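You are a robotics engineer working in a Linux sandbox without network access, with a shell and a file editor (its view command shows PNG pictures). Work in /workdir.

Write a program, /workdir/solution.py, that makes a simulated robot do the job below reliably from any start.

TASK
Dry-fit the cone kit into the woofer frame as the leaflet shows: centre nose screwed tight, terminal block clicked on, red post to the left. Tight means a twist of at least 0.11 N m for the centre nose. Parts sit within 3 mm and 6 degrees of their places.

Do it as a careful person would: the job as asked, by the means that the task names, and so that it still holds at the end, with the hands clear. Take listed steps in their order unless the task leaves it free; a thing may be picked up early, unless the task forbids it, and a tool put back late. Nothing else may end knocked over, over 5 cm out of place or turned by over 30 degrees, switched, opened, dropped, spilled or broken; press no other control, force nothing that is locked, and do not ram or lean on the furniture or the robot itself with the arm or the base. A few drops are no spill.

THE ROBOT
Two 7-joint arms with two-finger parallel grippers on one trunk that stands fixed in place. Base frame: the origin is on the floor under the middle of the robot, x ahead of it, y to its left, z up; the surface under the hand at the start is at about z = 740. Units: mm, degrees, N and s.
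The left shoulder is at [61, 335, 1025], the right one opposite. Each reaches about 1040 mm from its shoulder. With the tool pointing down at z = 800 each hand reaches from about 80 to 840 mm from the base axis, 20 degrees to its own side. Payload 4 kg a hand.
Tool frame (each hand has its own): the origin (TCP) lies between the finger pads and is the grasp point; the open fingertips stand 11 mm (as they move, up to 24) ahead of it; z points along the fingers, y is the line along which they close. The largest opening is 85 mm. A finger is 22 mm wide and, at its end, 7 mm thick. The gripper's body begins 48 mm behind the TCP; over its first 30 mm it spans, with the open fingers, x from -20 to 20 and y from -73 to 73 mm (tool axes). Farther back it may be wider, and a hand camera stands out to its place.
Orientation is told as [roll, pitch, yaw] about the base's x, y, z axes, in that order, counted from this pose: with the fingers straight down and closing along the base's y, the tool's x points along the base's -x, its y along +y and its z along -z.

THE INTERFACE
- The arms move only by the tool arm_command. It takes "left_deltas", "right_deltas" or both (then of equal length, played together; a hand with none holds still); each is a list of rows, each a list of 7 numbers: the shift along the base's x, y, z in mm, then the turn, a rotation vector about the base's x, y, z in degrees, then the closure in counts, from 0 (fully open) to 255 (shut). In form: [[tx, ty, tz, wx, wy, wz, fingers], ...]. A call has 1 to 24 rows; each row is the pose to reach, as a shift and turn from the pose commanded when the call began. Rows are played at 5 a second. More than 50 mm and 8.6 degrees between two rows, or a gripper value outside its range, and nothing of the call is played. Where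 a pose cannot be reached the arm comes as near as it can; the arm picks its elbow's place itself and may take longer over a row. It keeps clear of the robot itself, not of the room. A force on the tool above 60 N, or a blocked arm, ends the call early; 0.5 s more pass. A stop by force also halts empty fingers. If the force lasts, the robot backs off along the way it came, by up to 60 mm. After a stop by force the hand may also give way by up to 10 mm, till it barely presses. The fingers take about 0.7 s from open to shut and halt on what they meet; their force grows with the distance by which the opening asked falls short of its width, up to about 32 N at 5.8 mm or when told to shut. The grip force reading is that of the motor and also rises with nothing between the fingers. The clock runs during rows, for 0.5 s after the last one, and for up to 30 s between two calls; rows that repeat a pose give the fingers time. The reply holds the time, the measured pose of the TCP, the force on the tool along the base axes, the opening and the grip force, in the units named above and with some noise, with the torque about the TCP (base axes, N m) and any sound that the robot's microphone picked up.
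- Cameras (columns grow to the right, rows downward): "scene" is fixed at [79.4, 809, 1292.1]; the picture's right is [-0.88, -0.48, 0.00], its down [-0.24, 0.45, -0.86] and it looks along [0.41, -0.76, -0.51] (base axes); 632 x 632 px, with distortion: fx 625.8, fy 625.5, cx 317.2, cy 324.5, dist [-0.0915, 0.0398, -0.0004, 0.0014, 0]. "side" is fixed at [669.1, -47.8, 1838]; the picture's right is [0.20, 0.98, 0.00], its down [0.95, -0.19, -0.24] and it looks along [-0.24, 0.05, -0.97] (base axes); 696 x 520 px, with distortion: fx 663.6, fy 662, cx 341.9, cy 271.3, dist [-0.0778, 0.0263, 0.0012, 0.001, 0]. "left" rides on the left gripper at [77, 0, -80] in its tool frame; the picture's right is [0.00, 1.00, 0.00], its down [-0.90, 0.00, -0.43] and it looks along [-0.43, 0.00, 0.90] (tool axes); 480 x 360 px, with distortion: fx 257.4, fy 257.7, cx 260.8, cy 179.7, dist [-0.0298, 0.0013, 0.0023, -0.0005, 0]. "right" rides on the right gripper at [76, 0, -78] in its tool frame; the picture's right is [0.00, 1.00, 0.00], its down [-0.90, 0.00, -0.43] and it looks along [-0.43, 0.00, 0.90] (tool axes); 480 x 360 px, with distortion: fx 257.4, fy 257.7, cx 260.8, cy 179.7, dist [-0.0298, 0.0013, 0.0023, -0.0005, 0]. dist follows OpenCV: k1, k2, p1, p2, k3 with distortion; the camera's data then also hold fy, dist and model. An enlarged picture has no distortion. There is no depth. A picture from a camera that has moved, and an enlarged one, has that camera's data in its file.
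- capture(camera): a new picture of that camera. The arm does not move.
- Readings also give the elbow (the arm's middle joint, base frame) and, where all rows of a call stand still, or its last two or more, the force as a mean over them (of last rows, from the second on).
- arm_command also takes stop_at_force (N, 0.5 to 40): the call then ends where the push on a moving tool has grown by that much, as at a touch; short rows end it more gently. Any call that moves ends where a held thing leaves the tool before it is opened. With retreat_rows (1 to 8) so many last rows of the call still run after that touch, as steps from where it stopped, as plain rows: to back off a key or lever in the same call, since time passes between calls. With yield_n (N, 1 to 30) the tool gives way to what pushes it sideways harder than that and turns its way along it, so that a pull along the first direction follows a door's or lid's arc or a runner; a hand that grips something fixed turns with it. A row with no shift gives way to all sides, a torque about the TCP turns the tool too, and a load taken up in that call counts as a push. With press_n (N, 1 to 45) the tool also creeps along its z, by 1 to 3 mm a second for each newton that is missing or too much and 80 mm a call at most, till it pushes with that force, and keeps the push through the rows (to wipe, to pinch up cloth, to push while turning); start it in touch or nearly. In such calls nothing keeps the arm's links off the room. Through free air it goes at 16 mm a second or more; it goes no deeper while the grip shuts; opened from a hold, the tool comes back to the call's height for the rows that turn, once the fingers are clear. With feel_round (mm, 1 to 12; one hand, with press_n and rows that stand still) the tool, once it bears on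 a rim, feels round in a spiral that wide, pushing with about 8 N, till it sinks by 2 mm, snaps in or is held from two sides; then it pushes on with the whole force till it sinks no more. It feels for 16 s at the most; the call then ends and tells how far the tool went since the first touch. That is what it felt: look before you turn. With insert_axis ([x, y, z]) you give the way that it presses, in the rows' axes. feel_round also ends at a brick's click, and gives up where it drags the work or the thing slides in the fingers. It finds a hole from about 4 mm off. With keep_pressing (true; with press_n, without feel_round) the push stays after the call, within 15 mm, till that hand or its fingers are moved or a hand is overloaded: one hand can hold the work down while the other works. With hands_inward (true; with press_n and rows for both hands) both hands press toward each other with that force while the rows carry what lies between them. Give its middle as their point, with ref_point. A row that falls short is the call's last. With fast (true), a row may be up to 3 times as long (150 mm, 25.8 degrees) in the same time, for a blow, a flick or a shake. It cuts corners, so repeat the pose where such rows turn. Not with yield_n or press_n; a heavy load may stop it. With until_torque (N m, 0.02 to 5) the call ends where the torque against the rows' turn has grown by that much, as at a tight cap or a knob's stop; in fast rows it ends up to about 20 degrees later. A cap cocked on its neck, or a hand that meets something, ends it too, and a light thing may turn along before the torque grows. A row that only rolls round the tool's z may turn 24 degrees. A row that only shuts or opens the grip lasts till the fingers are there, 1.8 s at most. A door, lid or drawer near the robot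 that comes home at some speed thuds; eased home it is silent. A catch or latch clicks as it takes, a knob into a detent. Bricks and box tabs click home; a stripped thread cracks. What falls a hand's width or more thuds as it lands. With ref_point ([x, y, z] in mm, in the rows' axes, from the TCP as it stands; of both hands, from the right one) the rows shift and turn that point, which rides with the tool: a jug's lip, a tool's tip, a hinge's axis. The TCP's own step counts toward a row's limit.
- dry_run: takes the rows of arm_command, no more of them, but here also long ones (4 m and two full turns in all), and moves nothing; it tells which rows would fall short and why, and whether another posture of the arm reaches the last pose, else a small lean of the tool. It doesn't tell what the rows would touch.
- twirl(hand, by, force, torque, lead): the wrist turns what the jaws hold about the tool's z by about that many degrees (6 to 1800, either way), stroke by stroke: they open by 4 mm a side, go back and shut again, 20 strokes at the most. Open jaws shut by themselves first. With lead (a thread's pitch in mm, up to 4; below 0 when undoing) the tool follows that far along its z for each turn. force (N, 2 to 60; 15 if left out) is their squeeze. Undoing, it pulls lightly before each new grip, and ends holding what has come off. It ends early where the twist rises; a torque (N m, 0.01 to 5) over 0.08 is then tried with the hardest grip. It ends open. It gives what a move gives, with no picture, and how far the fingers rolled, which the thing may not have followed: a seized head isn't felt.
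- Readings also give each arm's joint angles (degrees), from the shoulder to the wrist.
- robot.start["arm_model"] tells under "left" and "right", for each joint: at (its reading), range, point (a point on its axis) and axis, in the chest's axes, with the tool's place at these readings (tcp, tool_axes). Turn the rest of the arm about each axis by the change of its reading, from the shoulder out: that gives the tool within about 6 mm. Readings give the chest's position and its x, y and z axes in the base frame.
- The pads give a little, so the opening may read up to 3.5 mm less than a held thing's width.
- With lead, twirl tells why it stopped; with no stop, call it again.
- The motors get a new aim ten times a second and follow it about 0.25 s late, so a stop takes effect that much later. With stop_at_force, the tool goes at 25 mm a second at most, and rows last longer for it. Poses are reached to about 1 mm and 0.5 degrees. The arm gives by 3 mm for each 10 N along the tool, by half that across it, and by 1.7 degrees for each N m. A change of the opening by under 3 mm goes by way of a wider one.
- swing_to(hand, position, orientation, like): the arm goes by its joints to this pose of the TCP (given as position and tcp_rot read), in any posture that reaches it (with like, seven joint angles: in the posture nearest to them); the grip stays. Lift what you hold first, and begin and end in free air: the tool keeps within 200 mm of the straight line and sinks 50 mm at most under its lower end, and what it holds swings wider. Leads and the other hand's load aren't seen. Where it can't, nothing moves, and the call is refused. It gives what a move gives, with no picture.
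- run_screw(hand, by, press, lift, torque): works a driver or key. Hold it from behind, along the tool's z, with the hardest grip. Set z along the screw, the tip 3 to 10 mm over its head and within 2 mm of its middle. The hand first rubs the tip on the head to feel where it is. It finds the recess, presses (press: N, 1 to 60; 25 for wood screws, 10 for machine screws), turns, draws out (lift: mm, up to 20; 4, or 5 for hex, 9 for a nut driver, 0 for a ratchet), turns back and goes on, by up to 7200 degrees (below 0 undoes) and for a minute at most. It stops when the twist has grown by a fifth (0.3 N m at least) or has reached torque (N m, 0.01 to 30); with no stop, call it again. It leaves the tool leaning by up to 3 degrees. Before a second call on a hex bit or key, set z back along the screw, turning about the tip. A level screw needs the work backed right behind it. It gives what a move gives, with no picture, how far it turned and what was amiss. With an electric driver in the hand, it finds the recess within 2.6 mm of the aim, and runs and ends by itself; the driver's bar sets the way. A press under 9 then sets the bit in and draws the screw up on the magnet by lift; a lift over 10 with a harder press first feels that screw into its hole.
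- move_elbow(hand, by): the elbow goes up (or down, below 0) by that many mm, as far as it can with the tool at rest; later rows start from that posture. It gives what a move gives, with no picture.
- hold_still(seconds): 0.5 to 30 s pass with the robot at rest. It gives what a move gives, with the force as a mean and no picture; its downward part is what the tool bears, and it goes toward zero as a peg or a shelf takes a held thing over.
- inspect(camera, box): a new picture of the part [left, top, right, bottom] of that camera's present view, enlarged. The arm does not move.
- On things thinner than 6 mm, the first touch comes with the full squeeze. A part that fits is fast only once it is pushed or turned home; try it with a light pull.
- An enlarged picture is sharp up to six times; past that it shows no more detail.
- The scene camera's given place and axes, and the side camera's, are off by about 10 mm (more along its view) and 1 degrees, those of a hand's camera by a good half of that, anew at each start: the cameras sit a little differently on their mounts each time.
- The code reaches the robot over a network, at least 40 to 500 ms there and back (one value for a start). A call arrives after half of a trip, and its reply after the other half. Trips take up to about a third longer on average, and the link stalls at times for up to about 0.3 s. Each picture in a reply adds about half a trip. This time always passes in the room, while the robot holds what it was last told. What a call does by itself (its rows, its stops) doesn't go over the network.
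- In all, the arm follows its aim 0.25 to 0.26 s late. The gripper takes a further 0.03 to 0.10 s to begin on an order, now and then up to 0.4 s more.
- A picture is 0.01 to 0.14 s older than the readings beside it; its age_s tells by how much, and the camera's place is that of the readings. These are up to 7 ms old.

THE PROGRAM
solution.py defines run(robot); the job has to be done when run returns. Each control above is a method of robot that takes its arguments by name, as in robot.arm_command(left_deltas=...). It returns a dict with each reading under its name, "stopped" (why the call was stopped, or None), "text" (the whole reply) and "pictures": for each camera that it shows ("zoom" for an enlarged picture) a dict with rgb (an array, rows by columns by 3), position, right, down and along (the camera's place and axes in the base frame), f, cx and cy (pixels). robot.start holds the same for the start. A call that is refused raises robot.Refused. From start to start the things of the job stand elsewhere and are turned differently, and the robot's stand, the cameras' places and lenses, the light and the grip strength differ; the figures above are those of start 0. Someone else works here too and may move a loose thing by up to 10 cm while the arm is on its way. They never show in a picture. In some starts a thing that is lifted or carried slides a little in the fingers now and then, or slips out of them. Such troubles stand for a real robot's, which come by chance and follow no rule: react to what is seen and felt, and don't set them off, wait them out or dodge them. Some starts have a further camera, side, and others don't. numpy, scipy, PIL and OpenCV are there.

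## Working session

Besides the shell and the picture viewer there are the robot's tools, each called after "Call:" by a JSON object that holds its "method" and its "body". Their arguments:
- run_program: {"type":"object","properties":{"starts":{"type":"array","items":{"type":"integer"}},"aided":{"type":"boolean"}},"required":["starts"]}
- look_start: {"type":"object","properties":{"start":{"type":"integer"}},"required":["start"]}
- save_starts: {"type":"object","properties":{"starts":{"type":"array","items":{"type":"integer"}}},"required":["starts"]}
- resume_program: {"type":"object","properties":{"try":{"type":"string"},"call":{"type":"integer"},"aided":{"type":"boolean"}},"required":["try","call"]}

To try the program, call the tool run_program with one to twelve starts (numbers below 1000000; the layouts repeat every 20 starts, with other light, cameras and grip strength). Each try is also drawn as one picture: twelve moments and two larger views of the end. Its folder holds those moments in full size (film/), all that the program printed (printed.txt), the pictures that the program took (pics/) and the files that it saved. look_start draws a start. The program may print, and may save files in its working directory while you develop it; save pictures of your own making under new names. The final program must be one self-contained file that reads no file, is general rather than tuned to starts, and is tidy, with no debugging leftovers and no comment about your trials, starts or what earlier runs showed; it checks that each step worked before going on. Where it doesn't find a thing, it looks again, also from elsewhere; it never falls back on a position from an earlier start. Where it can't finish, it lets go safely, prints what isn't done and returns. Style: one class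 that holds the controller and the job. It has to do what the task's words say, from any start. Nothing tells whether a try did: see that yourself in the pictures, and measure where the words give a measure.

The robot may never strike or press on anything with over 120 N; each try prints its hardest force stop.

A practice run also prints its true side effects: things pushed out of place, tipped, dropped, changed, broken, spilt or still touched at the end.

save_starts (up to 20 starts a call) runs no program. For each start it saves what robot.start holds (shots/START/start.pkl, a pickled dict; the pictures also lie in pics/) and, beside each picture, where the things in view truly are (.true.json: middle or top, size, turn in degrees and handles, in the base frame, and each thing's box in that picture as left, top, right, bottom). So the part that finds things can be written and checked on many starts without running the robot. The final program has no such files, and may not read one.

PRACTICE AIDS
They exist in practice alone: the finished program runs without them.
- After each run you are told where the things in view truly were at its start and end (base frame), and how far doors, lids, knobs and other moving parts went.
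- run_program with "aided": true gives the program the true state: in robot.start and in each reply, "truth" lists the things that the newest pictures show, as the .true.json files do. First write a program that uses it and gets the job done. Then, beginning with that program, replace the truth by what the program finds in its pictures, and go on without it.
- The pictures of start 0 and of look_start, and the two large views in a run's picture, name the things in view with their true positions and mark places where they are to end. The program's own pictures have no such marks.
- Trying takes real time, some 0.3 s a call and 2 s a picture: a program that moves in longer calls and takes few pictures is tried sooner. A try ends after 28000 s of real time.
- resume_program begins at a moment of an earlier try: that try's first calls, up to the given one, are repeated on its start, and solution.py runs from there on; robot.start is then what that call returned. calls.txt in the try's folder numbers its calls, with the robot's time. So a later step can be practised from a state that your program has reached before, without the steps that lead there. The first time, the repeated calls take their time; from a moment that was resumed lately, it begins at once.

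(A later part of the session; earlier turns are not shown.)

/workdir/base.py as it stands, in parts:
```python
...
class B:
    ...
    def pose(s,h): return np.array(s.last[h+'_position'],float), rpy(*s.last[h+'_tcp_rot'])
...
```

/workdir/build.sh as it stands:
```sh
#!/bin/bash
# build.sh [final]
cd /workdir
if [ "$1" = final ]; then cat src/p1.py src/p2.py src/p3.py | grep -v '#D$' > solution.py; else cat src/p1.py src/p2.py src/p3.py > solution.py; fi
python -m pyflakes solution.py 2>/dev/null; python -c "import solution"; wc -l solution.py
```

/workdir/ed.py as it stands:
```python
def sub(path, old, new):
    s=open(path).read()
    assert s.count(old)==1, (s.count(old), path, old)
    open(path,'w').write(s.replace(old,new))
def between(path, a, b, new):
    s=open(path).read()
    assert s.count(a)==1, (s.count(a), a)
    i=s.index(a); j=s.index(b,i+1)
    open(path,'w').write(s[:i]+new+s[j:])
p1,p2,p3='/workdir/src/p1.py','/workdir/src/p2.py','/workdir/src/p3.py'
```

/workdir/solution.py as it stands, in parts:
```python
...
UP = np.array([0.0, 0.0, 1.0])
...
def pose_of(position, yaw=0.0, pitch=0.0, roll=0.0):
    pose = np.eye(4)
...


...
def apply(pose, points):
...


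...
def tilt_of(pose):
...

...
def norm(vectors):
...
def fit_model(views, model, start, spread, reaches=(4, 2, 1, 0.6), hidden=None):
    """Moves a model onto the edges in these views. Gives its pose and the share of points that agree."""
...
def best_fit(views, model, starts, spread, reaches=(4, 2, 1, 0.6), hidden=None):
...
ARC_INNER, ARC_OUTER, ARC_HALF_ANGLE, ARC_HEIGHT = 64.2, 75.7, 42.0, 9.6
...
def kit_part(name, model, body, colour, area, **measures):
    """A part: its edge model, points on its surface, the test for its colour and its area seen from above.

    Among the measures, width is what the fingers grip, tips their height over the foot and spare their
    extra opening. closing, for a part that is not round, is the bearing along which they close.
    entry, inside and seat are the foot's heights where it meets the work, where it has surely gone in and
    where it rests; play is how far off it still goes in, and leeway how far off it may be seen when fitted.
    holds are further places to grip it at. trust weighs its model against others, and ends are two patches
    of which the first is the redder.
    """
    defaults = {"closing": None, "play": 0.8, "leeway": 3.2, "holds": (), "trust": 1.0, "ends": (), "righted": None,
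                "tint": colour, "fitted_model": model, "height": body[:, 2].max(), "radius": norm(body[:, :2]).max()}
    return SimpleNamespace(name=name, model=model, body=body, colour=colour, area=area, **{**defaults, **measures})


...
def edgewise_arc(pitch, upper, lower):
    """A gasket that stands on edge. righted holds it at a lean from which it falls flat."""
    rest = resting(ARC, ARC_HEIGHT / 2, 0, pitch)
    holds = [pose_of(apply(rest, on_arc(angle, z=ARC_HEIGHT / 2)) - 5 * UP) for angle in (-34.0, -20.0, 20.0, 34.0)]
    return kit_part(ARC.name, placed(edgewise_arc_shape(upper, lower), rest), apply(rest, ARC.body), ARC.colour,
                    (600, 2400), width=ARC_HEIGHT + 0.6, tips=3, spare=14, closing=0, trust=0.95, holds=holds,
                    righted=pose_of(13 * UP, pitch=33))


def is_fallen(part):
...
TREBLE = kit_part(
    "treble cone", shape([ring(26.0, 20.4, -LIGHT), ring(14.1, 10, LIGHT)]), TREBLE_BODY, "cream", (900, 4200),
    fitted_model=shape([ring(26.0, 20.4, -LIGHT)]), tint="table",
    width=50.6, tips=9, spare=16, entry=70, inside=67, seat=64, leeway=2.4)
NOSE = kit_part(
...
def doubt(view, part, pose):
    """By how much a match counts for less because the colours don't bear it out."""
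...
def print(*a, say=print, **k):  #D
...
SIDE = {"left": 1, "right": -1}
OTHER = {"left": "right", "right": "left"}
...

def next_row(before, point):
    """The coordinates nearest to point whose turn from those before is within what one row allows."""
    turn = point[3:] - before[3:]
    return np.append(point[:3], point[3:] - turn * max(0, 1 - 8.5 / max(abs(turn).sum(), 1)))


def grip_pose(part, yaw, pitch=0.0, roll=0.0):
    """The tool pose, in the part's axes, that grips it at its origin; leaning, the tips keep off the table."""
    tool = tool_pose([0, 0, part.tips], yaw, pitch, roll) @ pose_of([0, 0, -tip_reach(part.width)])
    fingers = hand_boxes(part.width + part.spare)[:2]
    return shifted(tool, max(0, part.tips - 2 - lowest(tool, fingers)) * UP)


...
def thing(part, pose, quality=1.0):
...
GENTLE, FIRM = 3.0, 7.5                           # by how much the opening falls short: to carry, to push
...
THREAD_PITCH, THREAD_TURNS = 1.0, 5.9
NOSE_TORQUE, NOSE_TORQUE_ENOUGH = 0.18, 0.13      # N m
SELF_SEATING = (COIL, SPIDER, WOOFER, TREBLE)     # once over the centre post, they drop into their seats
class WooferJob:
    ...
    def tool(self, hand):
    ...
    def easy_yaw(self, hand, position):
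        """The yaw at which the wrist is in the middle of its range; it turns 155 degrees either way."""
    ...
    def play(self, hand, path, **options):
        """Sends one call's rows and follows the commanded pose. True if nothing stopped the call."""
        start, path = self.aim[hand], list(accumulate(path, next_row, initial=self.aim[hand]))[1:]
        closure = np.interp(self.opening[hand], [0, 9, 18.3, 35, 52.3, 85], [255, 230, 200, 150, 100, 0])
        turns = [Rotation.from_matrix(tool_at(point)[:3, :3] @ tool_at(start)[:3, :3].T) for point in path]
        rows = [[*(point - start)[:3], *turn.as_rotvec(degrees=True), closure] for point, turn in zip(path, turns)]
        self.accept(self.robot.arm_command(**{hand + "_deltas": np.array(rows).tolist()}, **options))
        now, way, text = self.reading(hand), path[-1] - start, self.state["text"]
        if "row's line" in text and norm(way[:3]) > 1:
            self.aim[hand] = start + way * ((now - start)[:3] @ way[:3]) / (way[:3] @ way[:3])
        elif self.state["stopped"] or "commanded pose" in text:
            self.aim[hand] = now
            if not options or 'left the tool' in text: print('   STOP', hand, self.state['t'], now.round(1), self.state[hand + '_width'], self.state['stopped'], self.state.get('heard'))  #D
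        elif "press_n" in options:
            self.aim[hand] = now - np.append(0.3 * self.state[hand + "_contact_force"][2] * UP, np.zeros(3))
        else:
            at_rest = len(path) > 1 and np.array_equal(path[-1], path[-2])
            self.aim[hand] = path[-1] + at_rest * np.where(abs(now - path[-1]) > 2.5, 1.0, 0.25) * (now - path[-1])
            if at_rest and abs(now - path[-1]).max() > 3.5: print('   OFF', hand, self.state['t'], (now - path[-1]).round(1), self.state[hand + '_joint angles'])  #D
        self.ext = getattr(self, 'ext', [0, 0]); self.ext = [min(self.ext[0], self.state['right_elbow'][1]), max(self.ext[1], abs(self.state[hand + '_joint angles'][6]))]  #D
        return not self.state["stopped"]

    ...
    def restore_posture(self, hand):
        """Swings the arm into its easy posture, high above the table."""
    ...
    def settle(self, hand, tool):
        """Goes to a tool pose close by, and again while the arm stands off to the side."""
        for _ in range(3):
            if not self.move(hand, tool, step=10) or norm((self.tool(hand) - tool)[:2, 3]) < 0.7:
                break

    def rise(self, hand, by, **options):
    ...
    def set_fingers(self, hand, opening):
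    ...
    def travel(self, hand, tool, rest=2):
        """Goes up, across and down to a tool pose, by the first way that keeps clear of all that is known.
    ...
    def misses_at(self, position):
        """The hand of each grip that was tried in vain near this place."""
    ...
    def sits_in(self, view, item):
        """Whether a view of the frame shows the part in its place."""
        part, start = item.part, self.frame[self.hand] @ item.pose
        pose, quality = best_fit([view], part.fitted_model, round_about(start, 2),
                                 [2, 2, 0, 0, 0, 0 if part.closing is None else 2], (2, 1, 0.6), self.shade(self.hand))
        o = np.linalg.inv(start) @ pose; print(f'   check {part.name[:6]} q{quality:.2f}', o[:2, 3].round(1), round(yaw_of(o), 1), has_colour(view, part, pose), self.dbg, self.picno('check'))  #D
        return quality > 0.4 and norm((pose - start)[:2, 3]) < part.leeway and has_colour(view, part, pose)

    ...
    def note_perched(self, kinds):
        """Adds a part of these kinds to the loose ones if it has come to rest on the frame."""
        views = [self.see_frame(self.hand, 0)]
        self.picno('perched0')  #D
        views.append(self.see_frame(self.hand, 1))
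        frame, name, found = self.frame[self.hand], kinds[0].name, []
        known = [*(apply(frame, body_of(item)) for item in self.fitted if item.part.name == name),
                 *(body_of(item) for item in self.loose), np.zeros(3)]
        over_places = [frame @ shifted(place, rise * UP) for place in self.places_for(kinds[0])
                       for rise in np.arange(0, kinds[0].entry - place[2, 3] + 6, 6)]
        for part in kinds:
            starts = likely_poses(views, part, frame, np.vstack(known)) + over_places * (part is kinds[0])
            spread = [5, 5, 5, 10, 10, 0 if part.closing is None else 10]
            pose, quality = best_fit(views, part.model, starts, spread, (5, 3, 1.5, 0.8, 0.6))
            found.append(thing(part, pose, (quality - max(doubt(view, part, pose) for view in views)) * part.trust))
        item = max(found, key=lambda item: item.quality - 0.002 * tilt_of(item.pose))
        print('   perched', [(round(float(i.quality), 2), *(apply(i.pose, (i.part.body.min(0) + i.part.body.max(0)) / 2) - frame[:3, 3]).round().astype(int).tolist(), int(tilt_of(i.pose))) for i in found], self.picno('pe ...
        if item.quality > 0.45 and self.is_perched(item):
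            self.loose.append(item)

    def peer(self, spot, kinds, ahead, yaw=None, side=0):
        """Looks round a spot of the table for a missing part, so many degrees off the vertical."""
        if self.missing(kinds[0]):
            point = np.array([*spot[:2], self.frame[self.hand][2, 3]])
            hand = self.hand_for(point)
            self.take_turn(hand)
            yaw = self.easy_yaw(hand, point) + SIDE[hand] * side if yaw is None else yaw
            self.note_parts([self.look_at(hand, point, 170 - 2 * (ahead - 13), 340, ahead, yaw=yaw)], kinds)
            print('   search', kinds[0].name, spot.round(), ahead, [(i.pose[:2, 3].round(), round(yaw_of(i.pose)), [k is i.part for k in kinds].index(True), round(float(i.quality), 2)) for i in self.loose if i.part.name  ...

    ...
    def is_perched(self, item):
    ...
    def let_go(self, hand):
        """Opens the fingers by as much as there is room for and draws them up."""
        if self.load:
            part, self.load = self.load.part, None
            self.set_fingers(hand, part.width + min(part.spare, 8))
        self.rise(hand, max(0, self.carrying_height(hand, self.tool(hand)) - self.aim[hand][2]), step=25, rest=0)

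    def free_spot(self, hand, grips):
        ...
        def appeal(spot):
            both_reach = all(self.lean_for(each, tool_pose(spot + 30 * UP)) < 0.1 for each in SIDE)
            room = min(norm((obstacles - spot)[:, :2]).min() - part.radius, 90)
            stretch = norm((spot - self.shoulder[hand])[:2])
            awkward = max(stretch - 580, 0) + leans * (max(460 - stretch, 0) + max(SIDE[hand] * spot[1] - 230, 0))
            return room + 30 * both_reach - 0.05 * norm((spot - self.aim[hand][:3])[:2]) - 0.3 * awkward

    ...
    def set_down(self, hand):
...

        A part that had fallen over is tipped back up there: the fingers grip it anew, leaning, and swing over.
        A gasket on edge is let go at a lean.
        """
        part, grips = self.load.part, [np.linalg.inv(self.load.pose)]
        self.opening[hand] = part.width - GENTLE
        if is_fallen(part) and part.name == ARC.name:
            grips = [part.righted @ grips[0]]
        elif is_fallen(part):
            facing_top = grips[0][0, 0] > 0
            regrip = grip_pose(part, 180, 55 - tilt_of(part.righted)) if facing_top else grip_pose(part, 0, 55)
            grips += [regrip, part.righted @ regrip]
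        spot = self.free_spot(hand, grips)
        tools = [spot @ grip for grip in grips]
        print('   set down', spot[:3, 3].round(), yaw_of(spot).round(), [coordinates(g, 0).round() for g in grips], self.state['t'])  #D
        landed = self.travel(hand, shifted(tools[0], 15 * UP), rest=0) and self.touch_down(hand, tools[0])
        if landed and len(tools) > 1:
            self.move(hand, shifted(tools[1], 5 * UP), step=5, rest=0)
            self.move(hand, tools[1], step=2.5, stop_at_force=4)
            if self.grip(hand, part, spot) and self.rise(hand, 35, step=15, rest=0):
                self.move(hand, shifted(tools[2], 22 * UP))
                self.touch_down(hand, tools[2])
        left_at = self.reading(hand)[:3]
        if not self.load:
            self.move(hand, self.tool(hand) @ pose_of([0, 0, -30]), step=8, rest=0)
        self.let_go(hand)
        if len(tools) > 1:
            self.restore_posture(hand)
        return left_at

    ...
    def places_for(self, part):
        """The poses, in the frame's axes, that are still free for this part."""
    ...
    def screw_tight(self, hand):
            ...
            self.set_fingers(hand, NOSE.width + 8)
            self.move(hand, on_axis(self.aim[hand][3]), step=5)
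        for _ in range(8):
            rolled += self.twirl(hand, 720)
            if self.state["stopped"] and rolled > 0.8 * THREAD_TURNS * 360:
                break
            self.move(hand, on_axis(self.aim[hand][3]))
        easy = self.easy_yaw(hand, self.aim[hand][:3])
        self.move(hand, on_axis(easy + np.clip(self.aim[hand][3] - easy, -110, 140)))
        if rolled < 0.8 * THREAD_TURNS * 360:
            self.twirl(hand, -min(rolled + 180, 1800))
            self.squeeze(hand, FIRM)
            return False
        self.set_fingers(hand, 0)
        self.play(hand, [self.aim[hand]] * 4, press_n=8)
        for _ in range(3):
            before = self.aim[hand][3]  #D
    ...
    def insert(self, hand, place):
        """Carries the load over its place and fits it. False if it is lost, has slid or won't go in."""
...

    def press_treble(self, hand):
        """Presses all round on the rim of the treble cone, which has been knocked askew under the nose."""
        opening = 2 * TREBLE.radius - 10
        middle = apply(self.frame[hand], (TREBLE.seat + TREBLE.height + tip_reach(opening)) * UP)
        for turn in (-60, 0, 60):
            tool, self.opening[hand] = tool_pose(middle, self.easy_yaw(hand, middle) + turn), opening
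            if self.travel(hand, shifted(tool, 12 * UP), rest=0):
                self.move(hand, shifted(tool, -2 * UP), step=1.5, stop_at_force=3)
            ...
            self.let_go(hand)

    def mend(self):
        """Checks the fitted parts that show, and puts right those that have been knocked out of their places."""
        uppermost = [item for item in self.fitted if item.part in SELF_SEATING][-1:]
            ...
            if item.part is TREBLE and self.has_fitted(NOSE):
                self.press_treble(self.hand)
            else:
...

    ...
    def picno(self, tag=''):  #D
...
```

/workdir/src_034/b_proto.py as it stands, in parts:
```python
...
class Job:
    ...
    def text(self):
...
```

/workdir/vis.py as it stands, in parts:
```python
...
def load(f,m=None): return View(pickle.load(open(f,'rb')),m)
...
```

```bash
cd /workdir; cat > /tmp/e.py <<'EOF'
import sys; sys.path.insert(0,'/workdir')
from ed import *
# commanded pose after rows that fall short
between(p3,'def next_row(before, point):','def grip_pose(','''def next_row(before, point):
    """The coordinates nearest to point whose shift and turn from those before are within what one row allows."""
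    shift, turn = np.split(point - before, 2)
    return before + np.append(shift / max(1, norm(shift) / 49), turn / max(1, abs(turn).sum() / 8.5))


''')
sub(p3,'''        if "row's line" in text and norm(way[:3]) > 1:
            self.aim[hand] = start + way * ((now - start)[:3] @ way[:3]) / (way[:3] @ way[:3])
        elif self.state["stopped"] or "commanded pose" in text:
''','''        fell_short = "out of reach" in text
        if fell_short: print('   SHORT', hand, self.state['t'], now.round(), (now - path[-1]).round(), text[text.index('out of reach') + 48:][:110].split(chr(10))[0])  #D
        if "row's line" in text and norm(way[:3]) > 1 and not fell_short:
            self.aim[hand] = start + way * ((now - start)[:3] @ way[:3]) / (way[:3] @ way[:3])
        elif self.state["stopped"] or "commanded pose" in text or fell_short:
''')
sub(p3,'''            awkward = max(stretch - 580, 0) + leans * (max(460 - stretch, 0) + max(SIDE[hand] * spot[1] - 230, 0))
''','''            awkward = max(stretch - 580, 0) + 2 * max(250 - norm((spot - self.aim[OTHER[hand]][:3])[:2]), 0)
            awkward += leans * (max(460 - stretch, 0) + max(SIDE[hand] * spot[1] - 230, 0))
''')
# nose
sub(p3,'NOSE_TORQUE, NOSE_TORQUE_ENOUGH = 0.18, 0.13 ','NOSE_TORQUE, NOSE_TORQUE_ENOUGH = 0.18, 0.15 ')
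sub(p3,'np.clip(self.aim[hand][3] - easy, -110, 140)','np.clip(self.aim[hand][3] - easy, -70, 140)')
sub(p3,'''        for _ in range(3):
            before = self.aim[hand][3]  #D
            self.play(hand, [self.aim[hand] - [0, 0, 0, 0.5 * min(row, 18), 0, 0] for row in range(1, 25)],
''','''        for stroke in [9] + 13 * [5]:
            before = self.aim[hand][3]  #D
            self.play(hand, [self.aim[hand] - [0, 0, 0, min(turn, stroke), 0, 0] for turn in np.arange(0.5, stroke + 2, 0.5)],
''')
# treble
between(p3,'    def press_treble(self, hand):','    def mend(self):','''    def centre_treble(self, hand):
        """Nudges the treble cone, which has been knocked askew under the nose, back over its seat."""
        seat = self.frame[hand] @ self.places_for(TREBLE)[0]
        for turn in (-45, 45):
            self.opening[hand] = TREBLE.width + TREBLE.spare
            if self.travel(hand, seat @ grip_pose(TREBLE, self.easy_yaw(hand, seat[:3, 3]) + turn)):
                self.set_fingers(hand, TREBLE.width - GENTLE)
                print('   centred', self.state[hand + '_width'], self.state[hand + '_contact_force'])  #D
                self.set_fingers(hand, TREBLE.width + TREBLE.spare)
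            self.let_go(hand)

''')
sub(p3,'self.press_treble(self.hand)','self.centre_treble(self.hand)')
sub(p3,'return quality > 0.4 and norm((pose - start)[:2, 3]) < part.leeway','return quality > part.match and norm((pose - start)[:2, 3]) < part.leeway')
sub(p2,'''    where it rests; play is how far off it still goes in, and leeway how far off it may be seen when fitted.
    holds are further places to grip it at. trust weighs its model against others, and ends are two patches
    of which the first is the redder.
    """
    defaults = {"closing": None, "play": 0.8, "leeway": 3.2, "holds": (), "trust": 1.0, "ends": (), "righted": None,
                "tint": colour, "fitted_model": model, "height": body[:, 2].max(), "radius": norm(body[:, :2]).max()}
''','''    where it rests; play is how far off it still goes in. When fitted, it must be seen within leeway of its place
    and with the quality match. holds are further places to grip it at. trust weighs its model against others,
    and ends are two patches of which the first is the redder.
    """
    defaults = {"closing": None, "play": 0.8, "leeway": 3.2, "match": 0.4, "holds": (), "trust": 1.0, "ends": (),
                "righted": None, "tint": colour, "fitted_model": model, "height": body[:, 2].max(),
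                "radius": norm(body[:, :2]).max()}
''')
sub(p2,'seat=64, leeway=2.4)','seat=64, leeway=2.4, match=0.68)')
# edgewise arc
sub(p2,'width=ARC_HEIGHT + 0.6, tips=3, spare=14','width=ARC_HEIGHT + 0.6, tips=5, spare=14')
sub(p2,'righted=pose_of(13 * UP, pitch=33))','righted=pose_of(4 * UP, pitch=42))')
sub(p3,'''        part, self.load = self.load.part, None
        self.set_fingers(hand, part.width + part.spare)
        return landed
''','''        part, self.load, finger_on_table = self.load.part, None, abs(tool[2, 1]) > 0.3
        self.set_fingers(hand, part.width + (4 if finger_on_table else part.spare))
        return landed
''')
sub(p3,'''        if len(tools) > 1:
            self.restore_posture(hand)
''','''        if is_fallen(part):
            self.restore_posture(hand)
''')
sub(p3,'self.tool(hand) @ pose_of([0, 0, -30]), step=8','self.tool(hand) @ pose_of([0, 0, -36]), step=6')
# perched
between(p3,'''            pose, quality = best_fit(views, part.model, starts, spread, (5, 3, 1.5, 0.8, 0.6))
''','    def peer(self','''            for pose, quality in (fit_model(views, part.model, start, spread, (5, 3, 1.5, 0.8, 0.6)) for start in starts):
                quality -= max(doubt(view, part, pose) for view in views) + 0.04 * len(self.misses_at(pose[:3, 3]))
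                found.append(thing(part, pose, quality * part.trust))
        item = max(found, key=lambda item: item.quality - 0.002 * tilt_of(item.pose))
        print('   perched', [(round(float(i.quality), 2), *(apply(i.pose, (i.part.body.min(0) + i.part.body.max(0)) / 2) - frame[:3, 3]).round().astype(int).tolist(), int(tilt_of(i.pose))) for i in [max((f for f in found if f.part is k), key=lambda f: f.quality) for k in kinds]], self.picno('perched'), [(*map(int, t['centre'] - frame[:3, 3]), t['tilt']) for t in self.last_truth if t['name'] == name and norm((t['centre'] - frame[:3, 3])[:2]) < 130])  #D
        if item.quality > 0.4 and self.is_perched(item):
            self.loose.append(item)

''')
EOF
python /tmp/e.py && ./build.sh final && awk 'length>120{print FILENAME": "FNR": "length}' solution.py; ./build.sh
```

```text
1598 solution.py
solution.py: 1170: 122
solution.py: 1479: 126
1671 solution.py
```

```bash
cd /workdir; cat > /tmp/e.py <<'EOF'
import sys; sys.path.insert(0,'/workdir')
from ed import *
sub(p3,'''            for pose, quality in (fit_model(views, part.model, start, spread, (5, 3, 1.5, 0.8, 0.6)) for start in starts):
''','''            for start in starts:
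                pose, quality = fit_model(views, part.model, start, spread, (5, 3, 1.5, 0.8, 0.6))
''')
sub(p3,'''            self.play(hand, [self.aim[hand] - [0, 0, 0, min(turn, stroke), 0, 0] for turn in np.arange(0.5, stroke + 2, 0.5)],
                      until_torque=NOSE_TORQUE)
''','''            turns = np.arange(0.5, stroke + 2, 0.5).clip(0, stroke)
            self.play(hand, [self.aim[hand] - [0, 0, 0, turn, 0, 0] for turn in turns], until_torque=NOSE_TORQUE)
''')
EOF
python /tmp/e.py && ./build.sh final && awk 'length>120{print FILENAME": "FNR": "length}' solution.py; ./build.sh; tail -60 runs/035_start11/solution.py
```

```text
1599 solution.py
1672 solution.py
        print('   =>', tag if isinstance(tag, str) else tuple(map(bool, tag)), self.state['t'], [(t['name'][:6], *map(int, t['centre']), int(t['yaw']), t['tilt']) for t in r.get('truth', []) if t['name'] == name and (not good or norm(t['centre'][:2] - f) < 110)], np.round(self.ext))  #D

    def run(self):
        try:
            self.get_bearings()
            for part in STEPS:
                self.fit_part(part)
            self.mend()
            print("The woofer is dry-fitted.")
        except (RuntimeError, self.robot.Refused) as trouble:
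            left = [part.name for part in STEPS]
            for item in self.fitted:
                left.remove(item.part.name)
            print(f"Stopped: {trouble}. Not done: {', '.join(left)}.")
        if self.load and self.withdraw(self.hand):
            self.set_down(self.hand)
        if self.frame:
            self.let_go(self.hand)
            self.park(self.hand)


def run(robot):
    WooferJob(robot).run()


class NoseTest(WooferJob):
    def nose(self):
        r = self.robot.capture(camera=self.hand)
        return [(int(t['yaw']), int(t['centre'][2])) for n in ('centre nose', 'woofer frame') for t in r['truth'] if t['name'] == n]

    def twirl(self, hand, by):
        if not hasattr(self, 'first'):
            self.first = print('   N0', self.nose())
        r = super().twirl(hand, by)
        print('   N', r, self.nose(), self.state['text'][-0:].split('\n')[0][:0])
        return r

    def play(self, hand, path, **options):
        if 'until_torque' not in options:
            return super().play(hand, path, **options)
        y0 = self.aim[hand][3]
        print('   T start', self.state[hand + '_moment'], self.state[hand + '_width'], self.state[hand + '_grip_force'], self.state[hand + '_contact_force'], self.nose())
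        for k in range(24):
            goal = self.aim[hand] - [0, 0, 0, 1.5, 0, 0]
            super().play(hand, [goal] * 3)
            m = self.state[hand + '_moment'][2]
            print('   T', round(y0 - self.reading(hand)[3], 1), m, self.state[hand + '_width'], self.state[hand + '_grip_force'], self.state[hand + '_contact_force'], self.nose() if k % 4 == 3 or m > 0.33 else '', self.sounds)
            if m > 0.33: break
        raise RuntimeError('end')

    def run(self):
        self.get_bearings()
        try:
            self.fit_part(NOSE)
        except RuntimeError as e:
            print('## ', e)


def run(robot):
    NoseTest(robot).run()
```

Call:
{"method": "run_program", "body": {"starts": [400,401,402,403,404,405,406,407,408,409,410,411]}}

```text
start 400: the program ran to its end; ended at 646 s after 322 calls; force stops 0; side effects: none; picture: runs/037_start400/film.png
truly, at the start (base frame, mm): voice coil middle [595.0, -3.0, 769.0], turned 69.0 degrees; spider ring middle [417.0, 442.0, 746.0], turned -2.0 degrees; woofer cone middle [387.0, 259.0, 755.0], turned -1.0 degrees; treble cone middle [548.0, -85.0, 750.0], turned 114.0 degrees; gasket arc middle [414.0, -143.0, 745.0], turned -142.0 degrees; gasket arc middle [470.0, -402.0, 745.0], turned 118.0 degrees; gasket arc middle [543.0, -230.0, 745.0], turned 81.0 degrees; gasket arc middle [359.0, -275.0, 745.0], turned 64.0 degrees; centre nose middle [660.0, -270.0, 760.0], turned 178.0 degrees; terminal block middle [642.0, -324.0, 750.0], turned -57.0 degrees; woofer frame middle [466.0, 60.0, 782.0], turned -90.0 degrees
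truly, at the end (base frame, mm): voice coil middle [479.0, 60.0, 781.0], turned 66.0 degrees; spider ring middle [480.0, 60.0, 782.0], turned -4.0 degrees; woofer cone middle [479.0, 61.0, 803.0], turned -6.0 degrees; treble cone middle [479.0, 60.0, 814.0], turned 113.0 degrees; gasket arc middle [481.0, 121.0, 820.0], turned -1.0 degrees; gasket arc middle [417.0, 62.0, 820.0], turned 88.0 degrees; gasket arc middle [541.0, 58.0, 820.0], turned -92.0 degrees; gasket arc middle [479.0, -2.0, 820.0], turned 179.0 degrees; centre nose middle [479.0, 60.0, 833.0], turned -178.0 degrees; terminal block middle [383.0, 62.0, 822.0], turned -91.0 degrees; bezel ring middle [360.0, 620.0, 755.0], turned -90.0 degrees; round grille middle [460.0, 620.0, 744.0], turned -90.0 degrees; torn driver middle [560.0, 620.0, 754.0], turned -90.0 degrees; woofer frame middle [466.0, 60.0, 782.0], turned -92.0 degrees
The woofer is dry-fitted.

start 401: the program ran to its end; ended at 690 s after 314 calls; force stops 0; side effects: none; picture: runs/037_start401/film.png
truly, at the start (base frame, mm): voice coil middle [317.0, 32.0, 769.0], turned -172.0 degrees; spider ring middle [316.0, 366.0, 746.0], turned -149.0 degrees; woofer cone middle [546.0, 275.0, 755.0], turned -111.0 degrees; treble cone middle [577.0, -84.0, 750.0], turned -76.0 degrees; gasket arc middle [436.0, -374.0, 745.0], turned 78.0 degrees; gasket arc middle [365.0, -259.0, 745.0], turned -159.0 degrees; gasket arc middle [544.0, -337.0, 745.0], turned -86.0 degrees; gasket arc middle [484.0, -95.0, 745.0], turned -129.0 degrees; centre nose middle [684.0, -200.0, 760.0], turned -164.0 degrees; terminal block middle [712.0, -281.0, 750.0], turned -27.0 degrees; woofer frame middle [466.0, 60.0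, 782.0], turned -90.0 degrees; leaflet middle [761.0, 116.0, 873.0], turned -92.0 degrees
truly, at the end (base frame, mm): voice coil middle [480.0, 61.0, 781.0], turned -174.0 degrees; spider ring middle [481.0, 61.0, 782.0], turned -152.0 degrees; woofer cone middle [480.0, 61.0, 803.0], turned -113.0 degrees; treble cone middle [480.0, 60.0, 814.0], turned -79.0 degrees; gasket arc middle [420.0, 63.0, 820.0], turned 87.0 degrees; gasket arc middle [478.0, -2.0, 820.0], turned 178.0 degrees; gasket arc middle [541.0, 58.0, 820.0], turned -92.0 degrees; gasket arc middle [482.0, 121.0, 820.0], turned -4.0 degrees; centre nose middle [480.0, 60.0, 833.0], turned -163.0 degrees; terminal block middle [384.0, 65.0, 822.0], turned -93.0 degrees; bezel ring middle [360.0, 620.0, 755.0], turned -90.0 degrees; round grille middle [460.0, 620.0, 744.0], turned -90.0 degrees; torn driver middle [560.0, 620.0, 754.0], turned -90.0 degrees; woofer frame middle [467.0, 61.0, 782.0], turned -93.0 degrees
The woofer is dry-fitted.

start 402: the program ran to its end; ended at 790 s after 315 calls; force stops 0; side effects: none; picture: runs/037_start402/film.png
truly, at the start (base frame, mm): voice coil middle [402.0, 173.0, 769.0], turned 53.0 degrees; spider ring middle [420.0, 269.0, 746.0], turned -99.0 degrees; woofer cone middle [613.0, 302.0, 755.0], turned -43.0 degrees; treble cone middle [549.0, -131.0, 750.0], turned -160.0 degrees; gasket arc middle [418.0, -334.0, 745.0], turned 95.0 degrees; gasket arc middle [672.0, -322.0, 745.0], turned -169.0 degrees; gasket arc middle [415.0, 19.0, 745.0], turned 83.0 degrees; gasket arc middle [465.0, -185.0, 745.0], turned -76.0 degrees; centre nose middle [731.0, -136.0, 760.0], turned -140.0 degrees; terminal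 block middle [677.0, -113.0, 750.0], turned 132.0 degrees; woofer frame middle [566.0, 60.0, 782.0], turned -90.0 degrees
truly, at the end (base frame, mm): voice coil middle [580.0, 60.0, 781.0], turned 51.0 degrees; spider ring middle [580.0, 60.0, 782.0], turned -99.0 degrees; woofer cone middle [580.0, 59.0, 803.0], turned -44.0 degrees; treble cone middle [580.0, 59.0, 814.0], turned -161.0 degrees; gasket arc middle [520.0, 59.0, 820.0], turned 89.0 degrees; gasket arc middle [579.0, -2.0, 820.0], turned 179.0 degrees; gasket arc middle [581.0, 121.0, 820.0], turned -2.0 degrees; gasket arc middle [642.0, 57.0, 820.0], turned -91.0 degrees; centre nose middle [580.0, 60.0, 833.0], turned -176.0 degrees; terminal block middle [484.0, 61.0, 822.0], turned -91.0 degrees; bezel ring middle [460.0, 620.0, 755.0], turned -90.0 degrees; round grille middle [560.0, 620.0, 744.0], turned -90.0 degrees; torn driver middle [660.0, 620.0, 754.0], turned -90.0 degrees; driver middle [540.0, 720.0, 754.0], turned -90.0 degrees
The woofer is dry-fitted.

start 403: the program ran to its end; ended at 616 s after 302 calls; force stops 0; side effects: none; picture: runs/037_start403/film.png
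truly, at the start (base frame, mm): voice coil middle [343.0, 94.0, 769.0], turned -148.0 degrees; spider ring middle [571.0, 370.0, 746.0], turned -31.0 degrees; woofer cone middle [487.0, 207.0, 755.0], turned -17.0 degrees; treble cone middle [528.0, -120.0, 750.0], turned -11.0 degrees; gasket arc middle [414.0, -196.0, 745.0], turned 140.0 degrees; gasket arc middle [378.0, -293.0, 745.0], turned 178.0 degrees; gasket arc middle [667.0, -111.0, 745.0], turned -122.0 degrees; gasket arc middle [622.0, -339.0, 745.0], turned -56.0 degrees; centre nose middle [595.0, -238.0, 760.0], turned -89.0 degrees; terminal block middle [780.0, -258.0, 750.0], turned -82.0 degrees; woofer frame middle [516.0, 10.0, 782.0], turned -90.0 degrees
truly, at the end (base frame, mm): voice coil middle [530.0, 11.0, 781.0], turned -148.0 degrees; spider ring middle [530.0, 10.0, 782.0], turned -30.0 degrees; woofer cone middle [529.0, 11.0, 803.0], turned -17.0 degrees; treble cone middle [531.0, 11.0, 814.0], turned -11.0 degrees; gasket arc middle [470.0, 10.0, 820.0], turned 91.0 degrees; gasket arc middle [530.0, -51.0, 820.0], turned -180.0 degrees; gasket arc middle [531.0, 72.0, 820.0], turned 0.0 degrees; gasket arc middle [591.0, 10.0, 820.0], turned -90.0 degrees; centre nose middle [530.0, 10.0, 833.0], turned -94.0 degrees; terminal block middle [434.0, 10.0, 822.0], turned -90.0 degrees; bezel ring middle [410.0, 570.0, 755.0], turned -90.0 degrees; round grille middle [510.0, 570.0, 744.0], turned -90.0 degrees; torn driver middle [610.0, 570.0, 754.0], turned -90.0 degrees
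The woofer is dry-fitted.

start 404: the program ran to its end; ended at 632 s after 289 calls; force stops 0; side effects: none; picture: runs/037_start404/film.png
truly, at the start (base frame, mm): voice coil middle [379.0, 235.0, 769.0], turned 60.0 degrees; spider ring middle [277.0, 303.0, 746.0], turned -95.0 degrees; woofer cone middle [515.0, 346.0, 755.0], turned -94.0 degrees; treble cone middle [562.0, 4.0, 750.0], turned -35.0 degrees; gasket arc middle [300.0, -147.0, 745.0], turned 76.0 degrees; gasket arc middle [381.0, -444.0, 745.0], turned -157.0 degrees; gasket arc middle [406.0, -340.0, 745.0], turned 86.0 degrees; gasket arc middle [394.0, -197.0, 745.0], turned -35.0 degrees; centre nose middle [544.0, -210.0, 760.0], turned -97.0 degrees; terminal block middle [591.0, -265.0, 750.0], turned -97.0 degrees; woofer frame middle [416.0, 10.0, 782.0], turned -90.0 degrees; leaflet middle [730.0, -62.0, 873.0], turned -89.0 degrees
truly, at the end (base frame, mm): voice coil middle [430.0, 10.0, 781.0], turned 59.0 degrees; spider ring middle [430.0, 10.0, 782.0], turned -95.0 degrees; woofer cone middle [429.0, 10.0, 803.0], turned -90.0 degrees; treble cone middle [429.0, 11.0, 814.0], turned -36.0 degrees; gasket arc middle [430.0, -51.0, 820.0], turned -179.0 degrees; gasket arc middle [491.0, 10.0, 820.0], turned -90.0 degrees; gasket arc middle [367.0, 11.0, 820.0], turned 90.0 degrees; gasket arc middle [430.0, 72.0, 820.0], turned 0.0 degrees; centre nose middle [430.0, 10.0, 833.0], turned -98.0 degrees; terminal block middle [334.0, 11.0, 822.0], turned -90.0 degrees; round grille middle [410.0, 570.0, 744.0], turned -90.0 degrees; bezel ring middle [310.0, 570.0, 755.0], turned -90.0 degrees; torn driver middle [510.0, 570.0, 754.0],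 turned -90.0 degrees; driver middle [390.0, 670.0, 754.0], turned -90.0 degrees
The woofer is dry-fitted.

start 405: the program ran to its end; ended at 623 s after 300 calls; force stops 0; side effects: none; picture: runs/037_start405/film.png
truly, at the start (base frame, mm): voice coil middle [411.0, 412.0, 769.0], turned 47.0 degrees; spider ring middle [295.0, 251.0, 746.0], turned 11.0 degrees; woofer cone middle [454.0, 220.0, 755.0], turned 166.0 degrees; treble cone middle [501.0, -117.0, 750.0], turned -17.0 degrees; gasket arc middle [423.0, -190.0, 745.0], turned 100.0 degrees; gasket arc middle [318.0, -203.0, 745.0], turned -138.0 degrees; gasket arc middle [260.0, -3.0, 745.0], turned -117.0 degrees; gasket arc middle [630.0, -233.0, 745.0], turned 180.0 degrees; centre nose middle [365.0, -313.0, 760.0], turned -88.0 degrees; terminal block middle [511.0, -328.0, 750.0], turned 96.0 degrees; woofer frame middle [416.0, 10.0, 782.0], turned -90.0 degrees; torn driver middle [510.0, 570.0, 754.0], turned -90.0 degrees; round grille middle [410.0, 570.0, 744.0], turned -90.0 degrees; leaflet middle [758.0, 25.0, 873.0], turned -91.0 degrees; bezel ring middle [310.0, 570.0, 755.0], turned -90.0 degrees
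truly, at the end (base frame, mm): voice coil middle [430.0, 10.0, 781.0], turned 48.0 degrees; spider ring middle [430.0, 9.0, 782.0], turned 12.0 degrees; woofer cone middle [429.0, 11.0, 803.0], turned 166.0 degrees; treble cone middle [429.0, 11.0, 814.0], turned -17.0 degrees; gasket arc middle [490.0, 10.0, 820.0], turned -91.0 degrees; gasket arc middle [430.0, -51.0, 820.0], turned 180.0 degrees; gasket arc middle [429.0, 72.0, 820.0], turned 0.0 degrees; gasket arc middle [368.0, 9.0, 820.0], turned 90.0 degrees; centre nose middle [430.0, 10.0, 833.0], turned -100.0 degrees; terminal block middle [334.0, 10.0, 822.0], turned -90.0 degrees; round grille middle [410.0, 570.0, 744.0], turned -90.0 degrees; bezel ring middle [310.0, 570.0, 755.0], turned -90.0 degrees; torn driver middle [510.0, 570.0, 754.0], turned -90.0 degrees; driver middle [390.0, 670.0, 754.0], turned -90.0 degrees
The woofer is dry-fitted.

start 406: the program ran to its end; ended at 807 s after 381 calls; force stops 0; side effects: none; picture: runs/037_start406/film.png
truly, at the start (base frame, mm): voice coil middle [361.0, 161.0, 769.0], turned -124.0 degrees; spider ring middle [267.0, 259.0, 746.0], turned 145.0 degrees; woofer cone middle [479.0, 318.0, 755.0], turned -149.0 degrees; treble cone middle [496.0, -221.0, 750.0], turned -135.0 degrees; gasket arc middle [309.0, -172.0, 745.0], turned 67.0 degrees; gasket arc middle [236.0, -103.0, 745.0], turned -86.0 degrees; gasket arc middle [444.0, -120.0, 745.0], turned -26.0 degrees; gasket arc middle [329.0, -295.0, 745.0], turned -111.0 degrees; centre nose middle [563.0, -269.0, 760.0], turned 155.0 degrees; terminal block middle [614.0, -260.0, 750.0], turned 38.0 degrees; woofer frame middle [416.0, 10.0, 782.0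], turned -90.0 degrees; leaflet middle [759.0, 39.0, 873.0], turned -86.0 degrees
truly, at the end (base frame, mm): voice coil middle [430.0, 10.0, 781.0], turned -126.0 degrees; spider ring middle [430.0, 11.0, 782.0], turned 144.0 degrees; woofer cone middle [429.0, 11.0, 803.0], turned -151.0 degrees; treble cone middle [430.0, 10.0, 814.0], turned -130.0 degrees; gasket arc middle [368.0, 12.0, 820.0], turned 90.0 degrees; gasket arc middle [431.0, 71.0, 820.0], turned -1.0 degrees; gasket arc middle [430.0, -51.0, 820.0], turned -180.0 degrees; gasket arc middle [492.0, 10.0, 820.0], turned -90.0 degrees; centre nose middle [430.0, 10.0, 833.0], turned -55.0 degrees; terminal block middle [334.0, 11.0, 822.0], turned -91.0 degrees; round grille middle [410.0, 570.0, 744.0], turned -90.0 degrees; bezel ring middle [310.0, 570.0, 755.0], turned -90.0 degrees; torn driver middle [510.0, 570.0, 754.0], turned -90.0 degrees; driver middle [390.0, 670.0, 754.0], turned -90.0 degrees
The woofer is dry-fitted.

start 407: the program ran to its end; ended at 619 s after 287 calls; force stops 0; side effects: none; picture: runs/037_start407/film.png
truly, at the start (base frame, mm): voice coil middle [536.0, 89.0, 769.0], turned 59.0 degrees; spider ring middle [399.0, 273.0, 746.0], turned -167.0 degrees; woofer cone middle [561.0, 291.0, 755.0], turned 56.0 degrees; treble cone middle [457.0, -219.0, 750.0], turned -96.0 degrees; gasket arc middle [317.0, -14.0, 745.0], turned -62.0 degrees; gasket arc middle [389.0, -449.0, 745.0], turned -96.0 degrees; gasket arc middle [661.0, -311.0, 745.0], turned -38.0 degrees; gasket arc middle [312.0, -137.0, 745.0], turned -119.0 degrees; centre nose middle [636.0, -179.0, 760.0], turned -34.0 degrees; terminal block middle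 [443.0, -367.0, 750.0], turned -144.0 degrees; woofer frame middle [467.0, -40.0, 782.0], turned -90.0 degrees
truly, at the end (base frame, mm): voice coil middle [480.0, -41.0, 781.0], turned 59.0 degrees; spider ring middle [480.0, -40.0, 782.0], turned -167.0 degrees; woofer cone middle [480.0, -40.0, 803.0], turned 55.0 degrees; treble cone middle [479.0, -40.0, 814.0], turned -96.0 degrees; gasket arc middle [540.0, -41.0, 820.0], turned -91.0 degrees; gasket arc middle [479.0, -102.0, 820.0], turned 179.0 degrees; gasket arc middle [480.0, 22.0, 820.0], turned 0.0 degrees; gasket arc middle [418.0, -40.0, 820.0], turned 90.0 degrees; centre nose middle [480.0, -40.0, 833.0], turned -69.0 degrees; terminal block middle [384.0, -39.0, 822.0], turned -90.0 degrees; bezel ring middle [360.0, 520.0, 755.0], turned -90.0 degrees; round grille middle [460.0, 520.0, 744.0], turned -90.0 degrees; torn driver middle [560.0, 520.0, 754.0], turned -90.0 degrees; driver middle [440.0, 620.0, 754.0], turned -90.0 degrees
The woofer is dry-fitted.

start 408: the program ran to its end; ended at 623 s after 293 calls; force stops 0; side effects: none; picture: runs/037_start408/film.png
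truly, at the start (base frame, mm): voice coil middle [549.0, 216.0, 769.0], turned -137.0 degrees; spider ring middle [311.0, 337.0, 746.0], turned 2.0 degrees; woofer cone middle [475.0, 370.0, 755.0], turned -158.0 degrees; treble cone middle [577.0, -20.0, 750.0], turned 116.0 degrees; gasket arc middle [277.0, 121.0, 745.0], turned -107.0 degrees; gasket arc middle [413.0, -399.0, 745.0], turned -79.0 degrees; gasket arc middle [471.0, -85.0, 745.0], turned 160.0 degrees; gasket arc middle [314.0, -120.0, 745.0], turned 70.0 degrees; centre nose middle [527.0, -217.0, 760.0], turned -19.0 degrees; terminal block middle [393.0, -238.0, 750.0], turned 86.0 degrees; woofer frame middle [416.0, 60.0, 782.0], turned -90.0 degrees; leaflet middle [759.0, 13.0, 873.0], turned -93.0 degrees; torn driver middle [510.0, 620.0, 754.0], turned -90.0 degrees; round grille middle [410.0, 620.0, 744.0], turned -90.0 degrees
truly, at the end (base frame, mm): voice coil middle [430.0, 60.0, 781.0], turned -136.0 degrees; spider ring middle [431.0, 60.0, 782.0], turned 6.0 degrees; woofer cone middle [430.0, 61.0, 803.0], turned -160.0 degrees; treble cone middle [431.0, 61.0, 814.0], turned 116.0 degrees; gasket arc middle [431.0, 123.0, 820.0], turned -1.0 degrees; gasket arc middle [493.0, 59.0, 820.0], turned -91.0 degrees; gasket arc middle [429.0, 0.0, 820.0], turned 178.0 degrees; gasket arc middle [369.0, 62.0, 820.0], turned 89.0 degrees; centre nose middle [430.0, 61.0, 833.0], turned -20.0 degrees; terminal block middle [334.0, 63.0, 822.0], turned -92.0 degrees; round grille middle [410.0, 620.0, 744.0], turned -90.0 degrees; bezel ring middle [310.0, 620.0, 755.0], turned -90.0 degrees; torn driver middle [510.0, 620.0, 754.0], turned -90.0 degrees; driver middle [390.0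, 720.0, 754.0], turned -90.0 degrees; woofer frame middle [417.0, 61.0, 782.0], turned -91.0 degrees
The woofer is dry-fitted.

start 409: the program ran to its end; ended at 614 s after 284 calls; force stops 0; side effects: none; picture: runs/037_start409/film.png
truly, at the start (base frame, mm): voice coil middle [315.0, 287.0, 769.0], turned -98.0 degrees; spider ring middle [376.0, 404.0, 746.0], turned -37.0 degrees; woofer cone middle [488.0, 245.0, 755.0], turned 105.0 degrees; treble cone middle [617.0, -57.0, 750.0], turned 106.0 degrees; gasket arc middle [445.0, -251.0, 745.0], turned 10.0 degrees; gasket arc middle [325.0, -266.0, 745.0], turned -27.0 degrees; gasket arc middle [515.0, -84.0, 745.0], turned 46.0 degrees; gasket arc middle [564.0, -213.0, 745.0], turned 106.0 degrees; centre nose middle [710.0, -152.0, 760.0], turned 85.0 degrees; terminal block middle [681.0, -204.0, 750.0], turned -64.0 degrees; woofer frame middle [466.0, 60.0, 782.0], turned -90.0 degrees; leaflet middle [790.0, 109.0, 873.0], turned -97.0 degrees
truly, at the end (base frame, mm): voice coil middle [480.0, 60.0, 781.0], turned -98.0 degrees; spider ring middle [481.0, 60.0, 782.0], turned -37.0 degrees; woofer cone middle [480.0, 61.0, 803.0], turned 104.0 degrees; treble cone middle [480.0, 61.0, 814.0], turned 105.0 degrees; gasket arc middle [418.0, 61.0, 820.0], turned 90.0 degrees; gasket arc middle [480.0, 123.0, 820.0], turned 0.0 degrees; gasket arc middle [541.0, 59.0, 820.0], turned -90.0 degrees; gasket arc middle [479.0, 0.0, 820.0], turned 180.0 degrees; centre nose middle [480.0, 60.0, 833.0], turned 31.0 degrees; terminal block middle [384.0, 61.0, 822.0], turned -91.0 degrees; bezel ring middle [360.0, 620.0, 755.0], turned -90.0 degrees; round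 grille middle [460.0, 620.0, 744.0], turned -90.0 degrees; torn driver middle [560.0, 620.0, 754.0], turned -90.0 degrees; woofer frame middle [467.0, 60.0, 782.0], turned -91.0 degrees
The woofer is dry-fitted.

start 410: the program ran to its end; ended at 608 s after 282 calls; force stops 0; side effects: none; picture: runs/037_start410/film.png
truly, at the start (base frame, mm): voice coil middle [499.0, 68.0, 769.0], turned -2.0 degrees; spider ring middle [406.0, 268.0, 746.0], turned 9.0 degrees; woofer cone middle [541.0, 257.0, 755.0], turned 0.0 degrees; treble cone middle [634.0, -258.0, 750.0], turned 60.0 degrees; gasket arc middle [359.0, -267.0, 745.0], turned -73.0 degrees; gasket arc middle [594.0, -431.0, 745.0], turned -91.0 degrees; gasket arc middle [451.0, -238.0, 745.0], turned -51.0 degrees; gasket arc middle [428.0, -459.0, 745.0], turned 139.0 degrees; centre nose middle [611.0, -186.0, 760.0], turned 4.0 degrees; terminal block middle [533.0, -323.0, 750.0], turned -103.0 degrees; woofer frame middle [466.0, -40.0, 782.0], turned -90.0 degrees
truly, at the end (base frame, mm): voice coil middle [481.0, -40.0, 781.0], turned 0.0 degrees; spider ring middle [480.0, -40.0, 782.0], turned 9.0 degrees; woofer cone middle [480.0, -40.0, 803.0], turned -1.0 degrees; treble cone middle [480.0, -40.0, 814.0], turned 57.0 degrees; gasket arc middle [481.0, 22.0, 820.0], turned 0.0 degrees; gasket arc middle [543.0, -40.0, 820.0], turned -90.0 degrees; gasket arc middle [419.0, -41.0, 820.0], turned 90.0 degrees; gasket arc middle [480.0, -102.0, 820.0], turned 179.0 degrees; centre nose middle [480.0, -40.0, 833.0], turned 6.0 degrees; terminal block middle [384.0, -40.0, 821.0], turned -90.0 degrees; bezel ring middle [360.0, 520.0, 755.0], turned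 -90.0 degrees; round grille middle [460.0, 520.0, 744.0], turned -90.0 degrees; torn driver middle [560.0, 520.0, 754.0], turned -90.0 degrees; driver middle [440.0, 620.0, 754.0], turned -90.0 degrees
The woofer is dry-fitted.

start 411: the program ran to its end; ended at 674 s after 285 calls; force stops 0; side effects: none; picture: runs/037_start411/film.png
truly, at the start (base frame, mm): voice coil middle [412.0, 182.0, 769.0], turned -105.0 degrees; spider ring middle [339.0, 481.0, 746.0], turned 157.0 degrees; woofer cone middle [542.0, 311.0, 755.0], turned 62.0 degrees; treble cone middle [598.0, -122.0, 750.0], turned 82.0 degrees; gasket arc middle [312.0, 226.0, 745.0], turned 113.0 degrees; gasket arc middle [304.0, -159.0, 745.0], turned -89.0 degrees; gasket arc middle [477.0, -245.0, 745.0], turned -52.0 degrees; gasket arc middle [454.0, -135.0, 745.0], turned 144.0 degrees; centre nose middle [527.0, -54.0, 760.0], turned -27.0 degrees; terminal block middle [552.0, -188.0, 750.0], turned 23.0 degrees; woofer frame middle [466.0, 60.0, 782.0], turned -90.0 degrees; leaflet middle [795.0, 120.0, 873.0], turned -93.0 degrees; torn driver middle [560.0, 620.0, 754.0], turned -90.0 degrees; round grille middle [460.0, 620.0, 744.0], turned -90.0 degrees; bezel ring middle [360.0, 620.0, 755.0], turned -90.0 degrees
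truly, at the end (base frame, mm): voice coil middle [481.0, 60.0, 781.0], turned -105.0 degrees; spider ring middle [481.0, 60.0, 782.0], turned 157.0 degrees; woofer cone middle [481.0, 60.0, 803.0], turned 61.0 degrees; treble cone middle [481.0, 61.0, 814.0], turned 81.0 degrees; gasket arc middle [419.0, 62.0, 820.0], turned 88.0 degrees; gasket arc middle [483.0, 122.0, 820.0], turned -1.0 degrees; gasket arc middle [543.0, 59.0, 820.0], turned -91.0 degrees; gasket arc middle [479.0, 0.0, 820.0], turned 178.0 degrees; centre nose middle [480.0, 61.0, 833.0], turned -69.0 degrees; terminal block middle [384.0, 63.0, 822.0], turned -92.0 degrees; bezel ring middle [360.0, 620.0, 755.0], turned -90.0 degrees; round grille middle [460.0, 620.0, 744.0], turned -90.0 degrees; torn driver middle [560.0, 620.0, 754.0], turned -90.0 degrees; driver middle [440.0, 720.0, 754.0], turned -90.0 degrees; woofer frame middle [467.0, 61.0, 782.0], turned -92.0 degrees
The woofer is dry-fitted.
```

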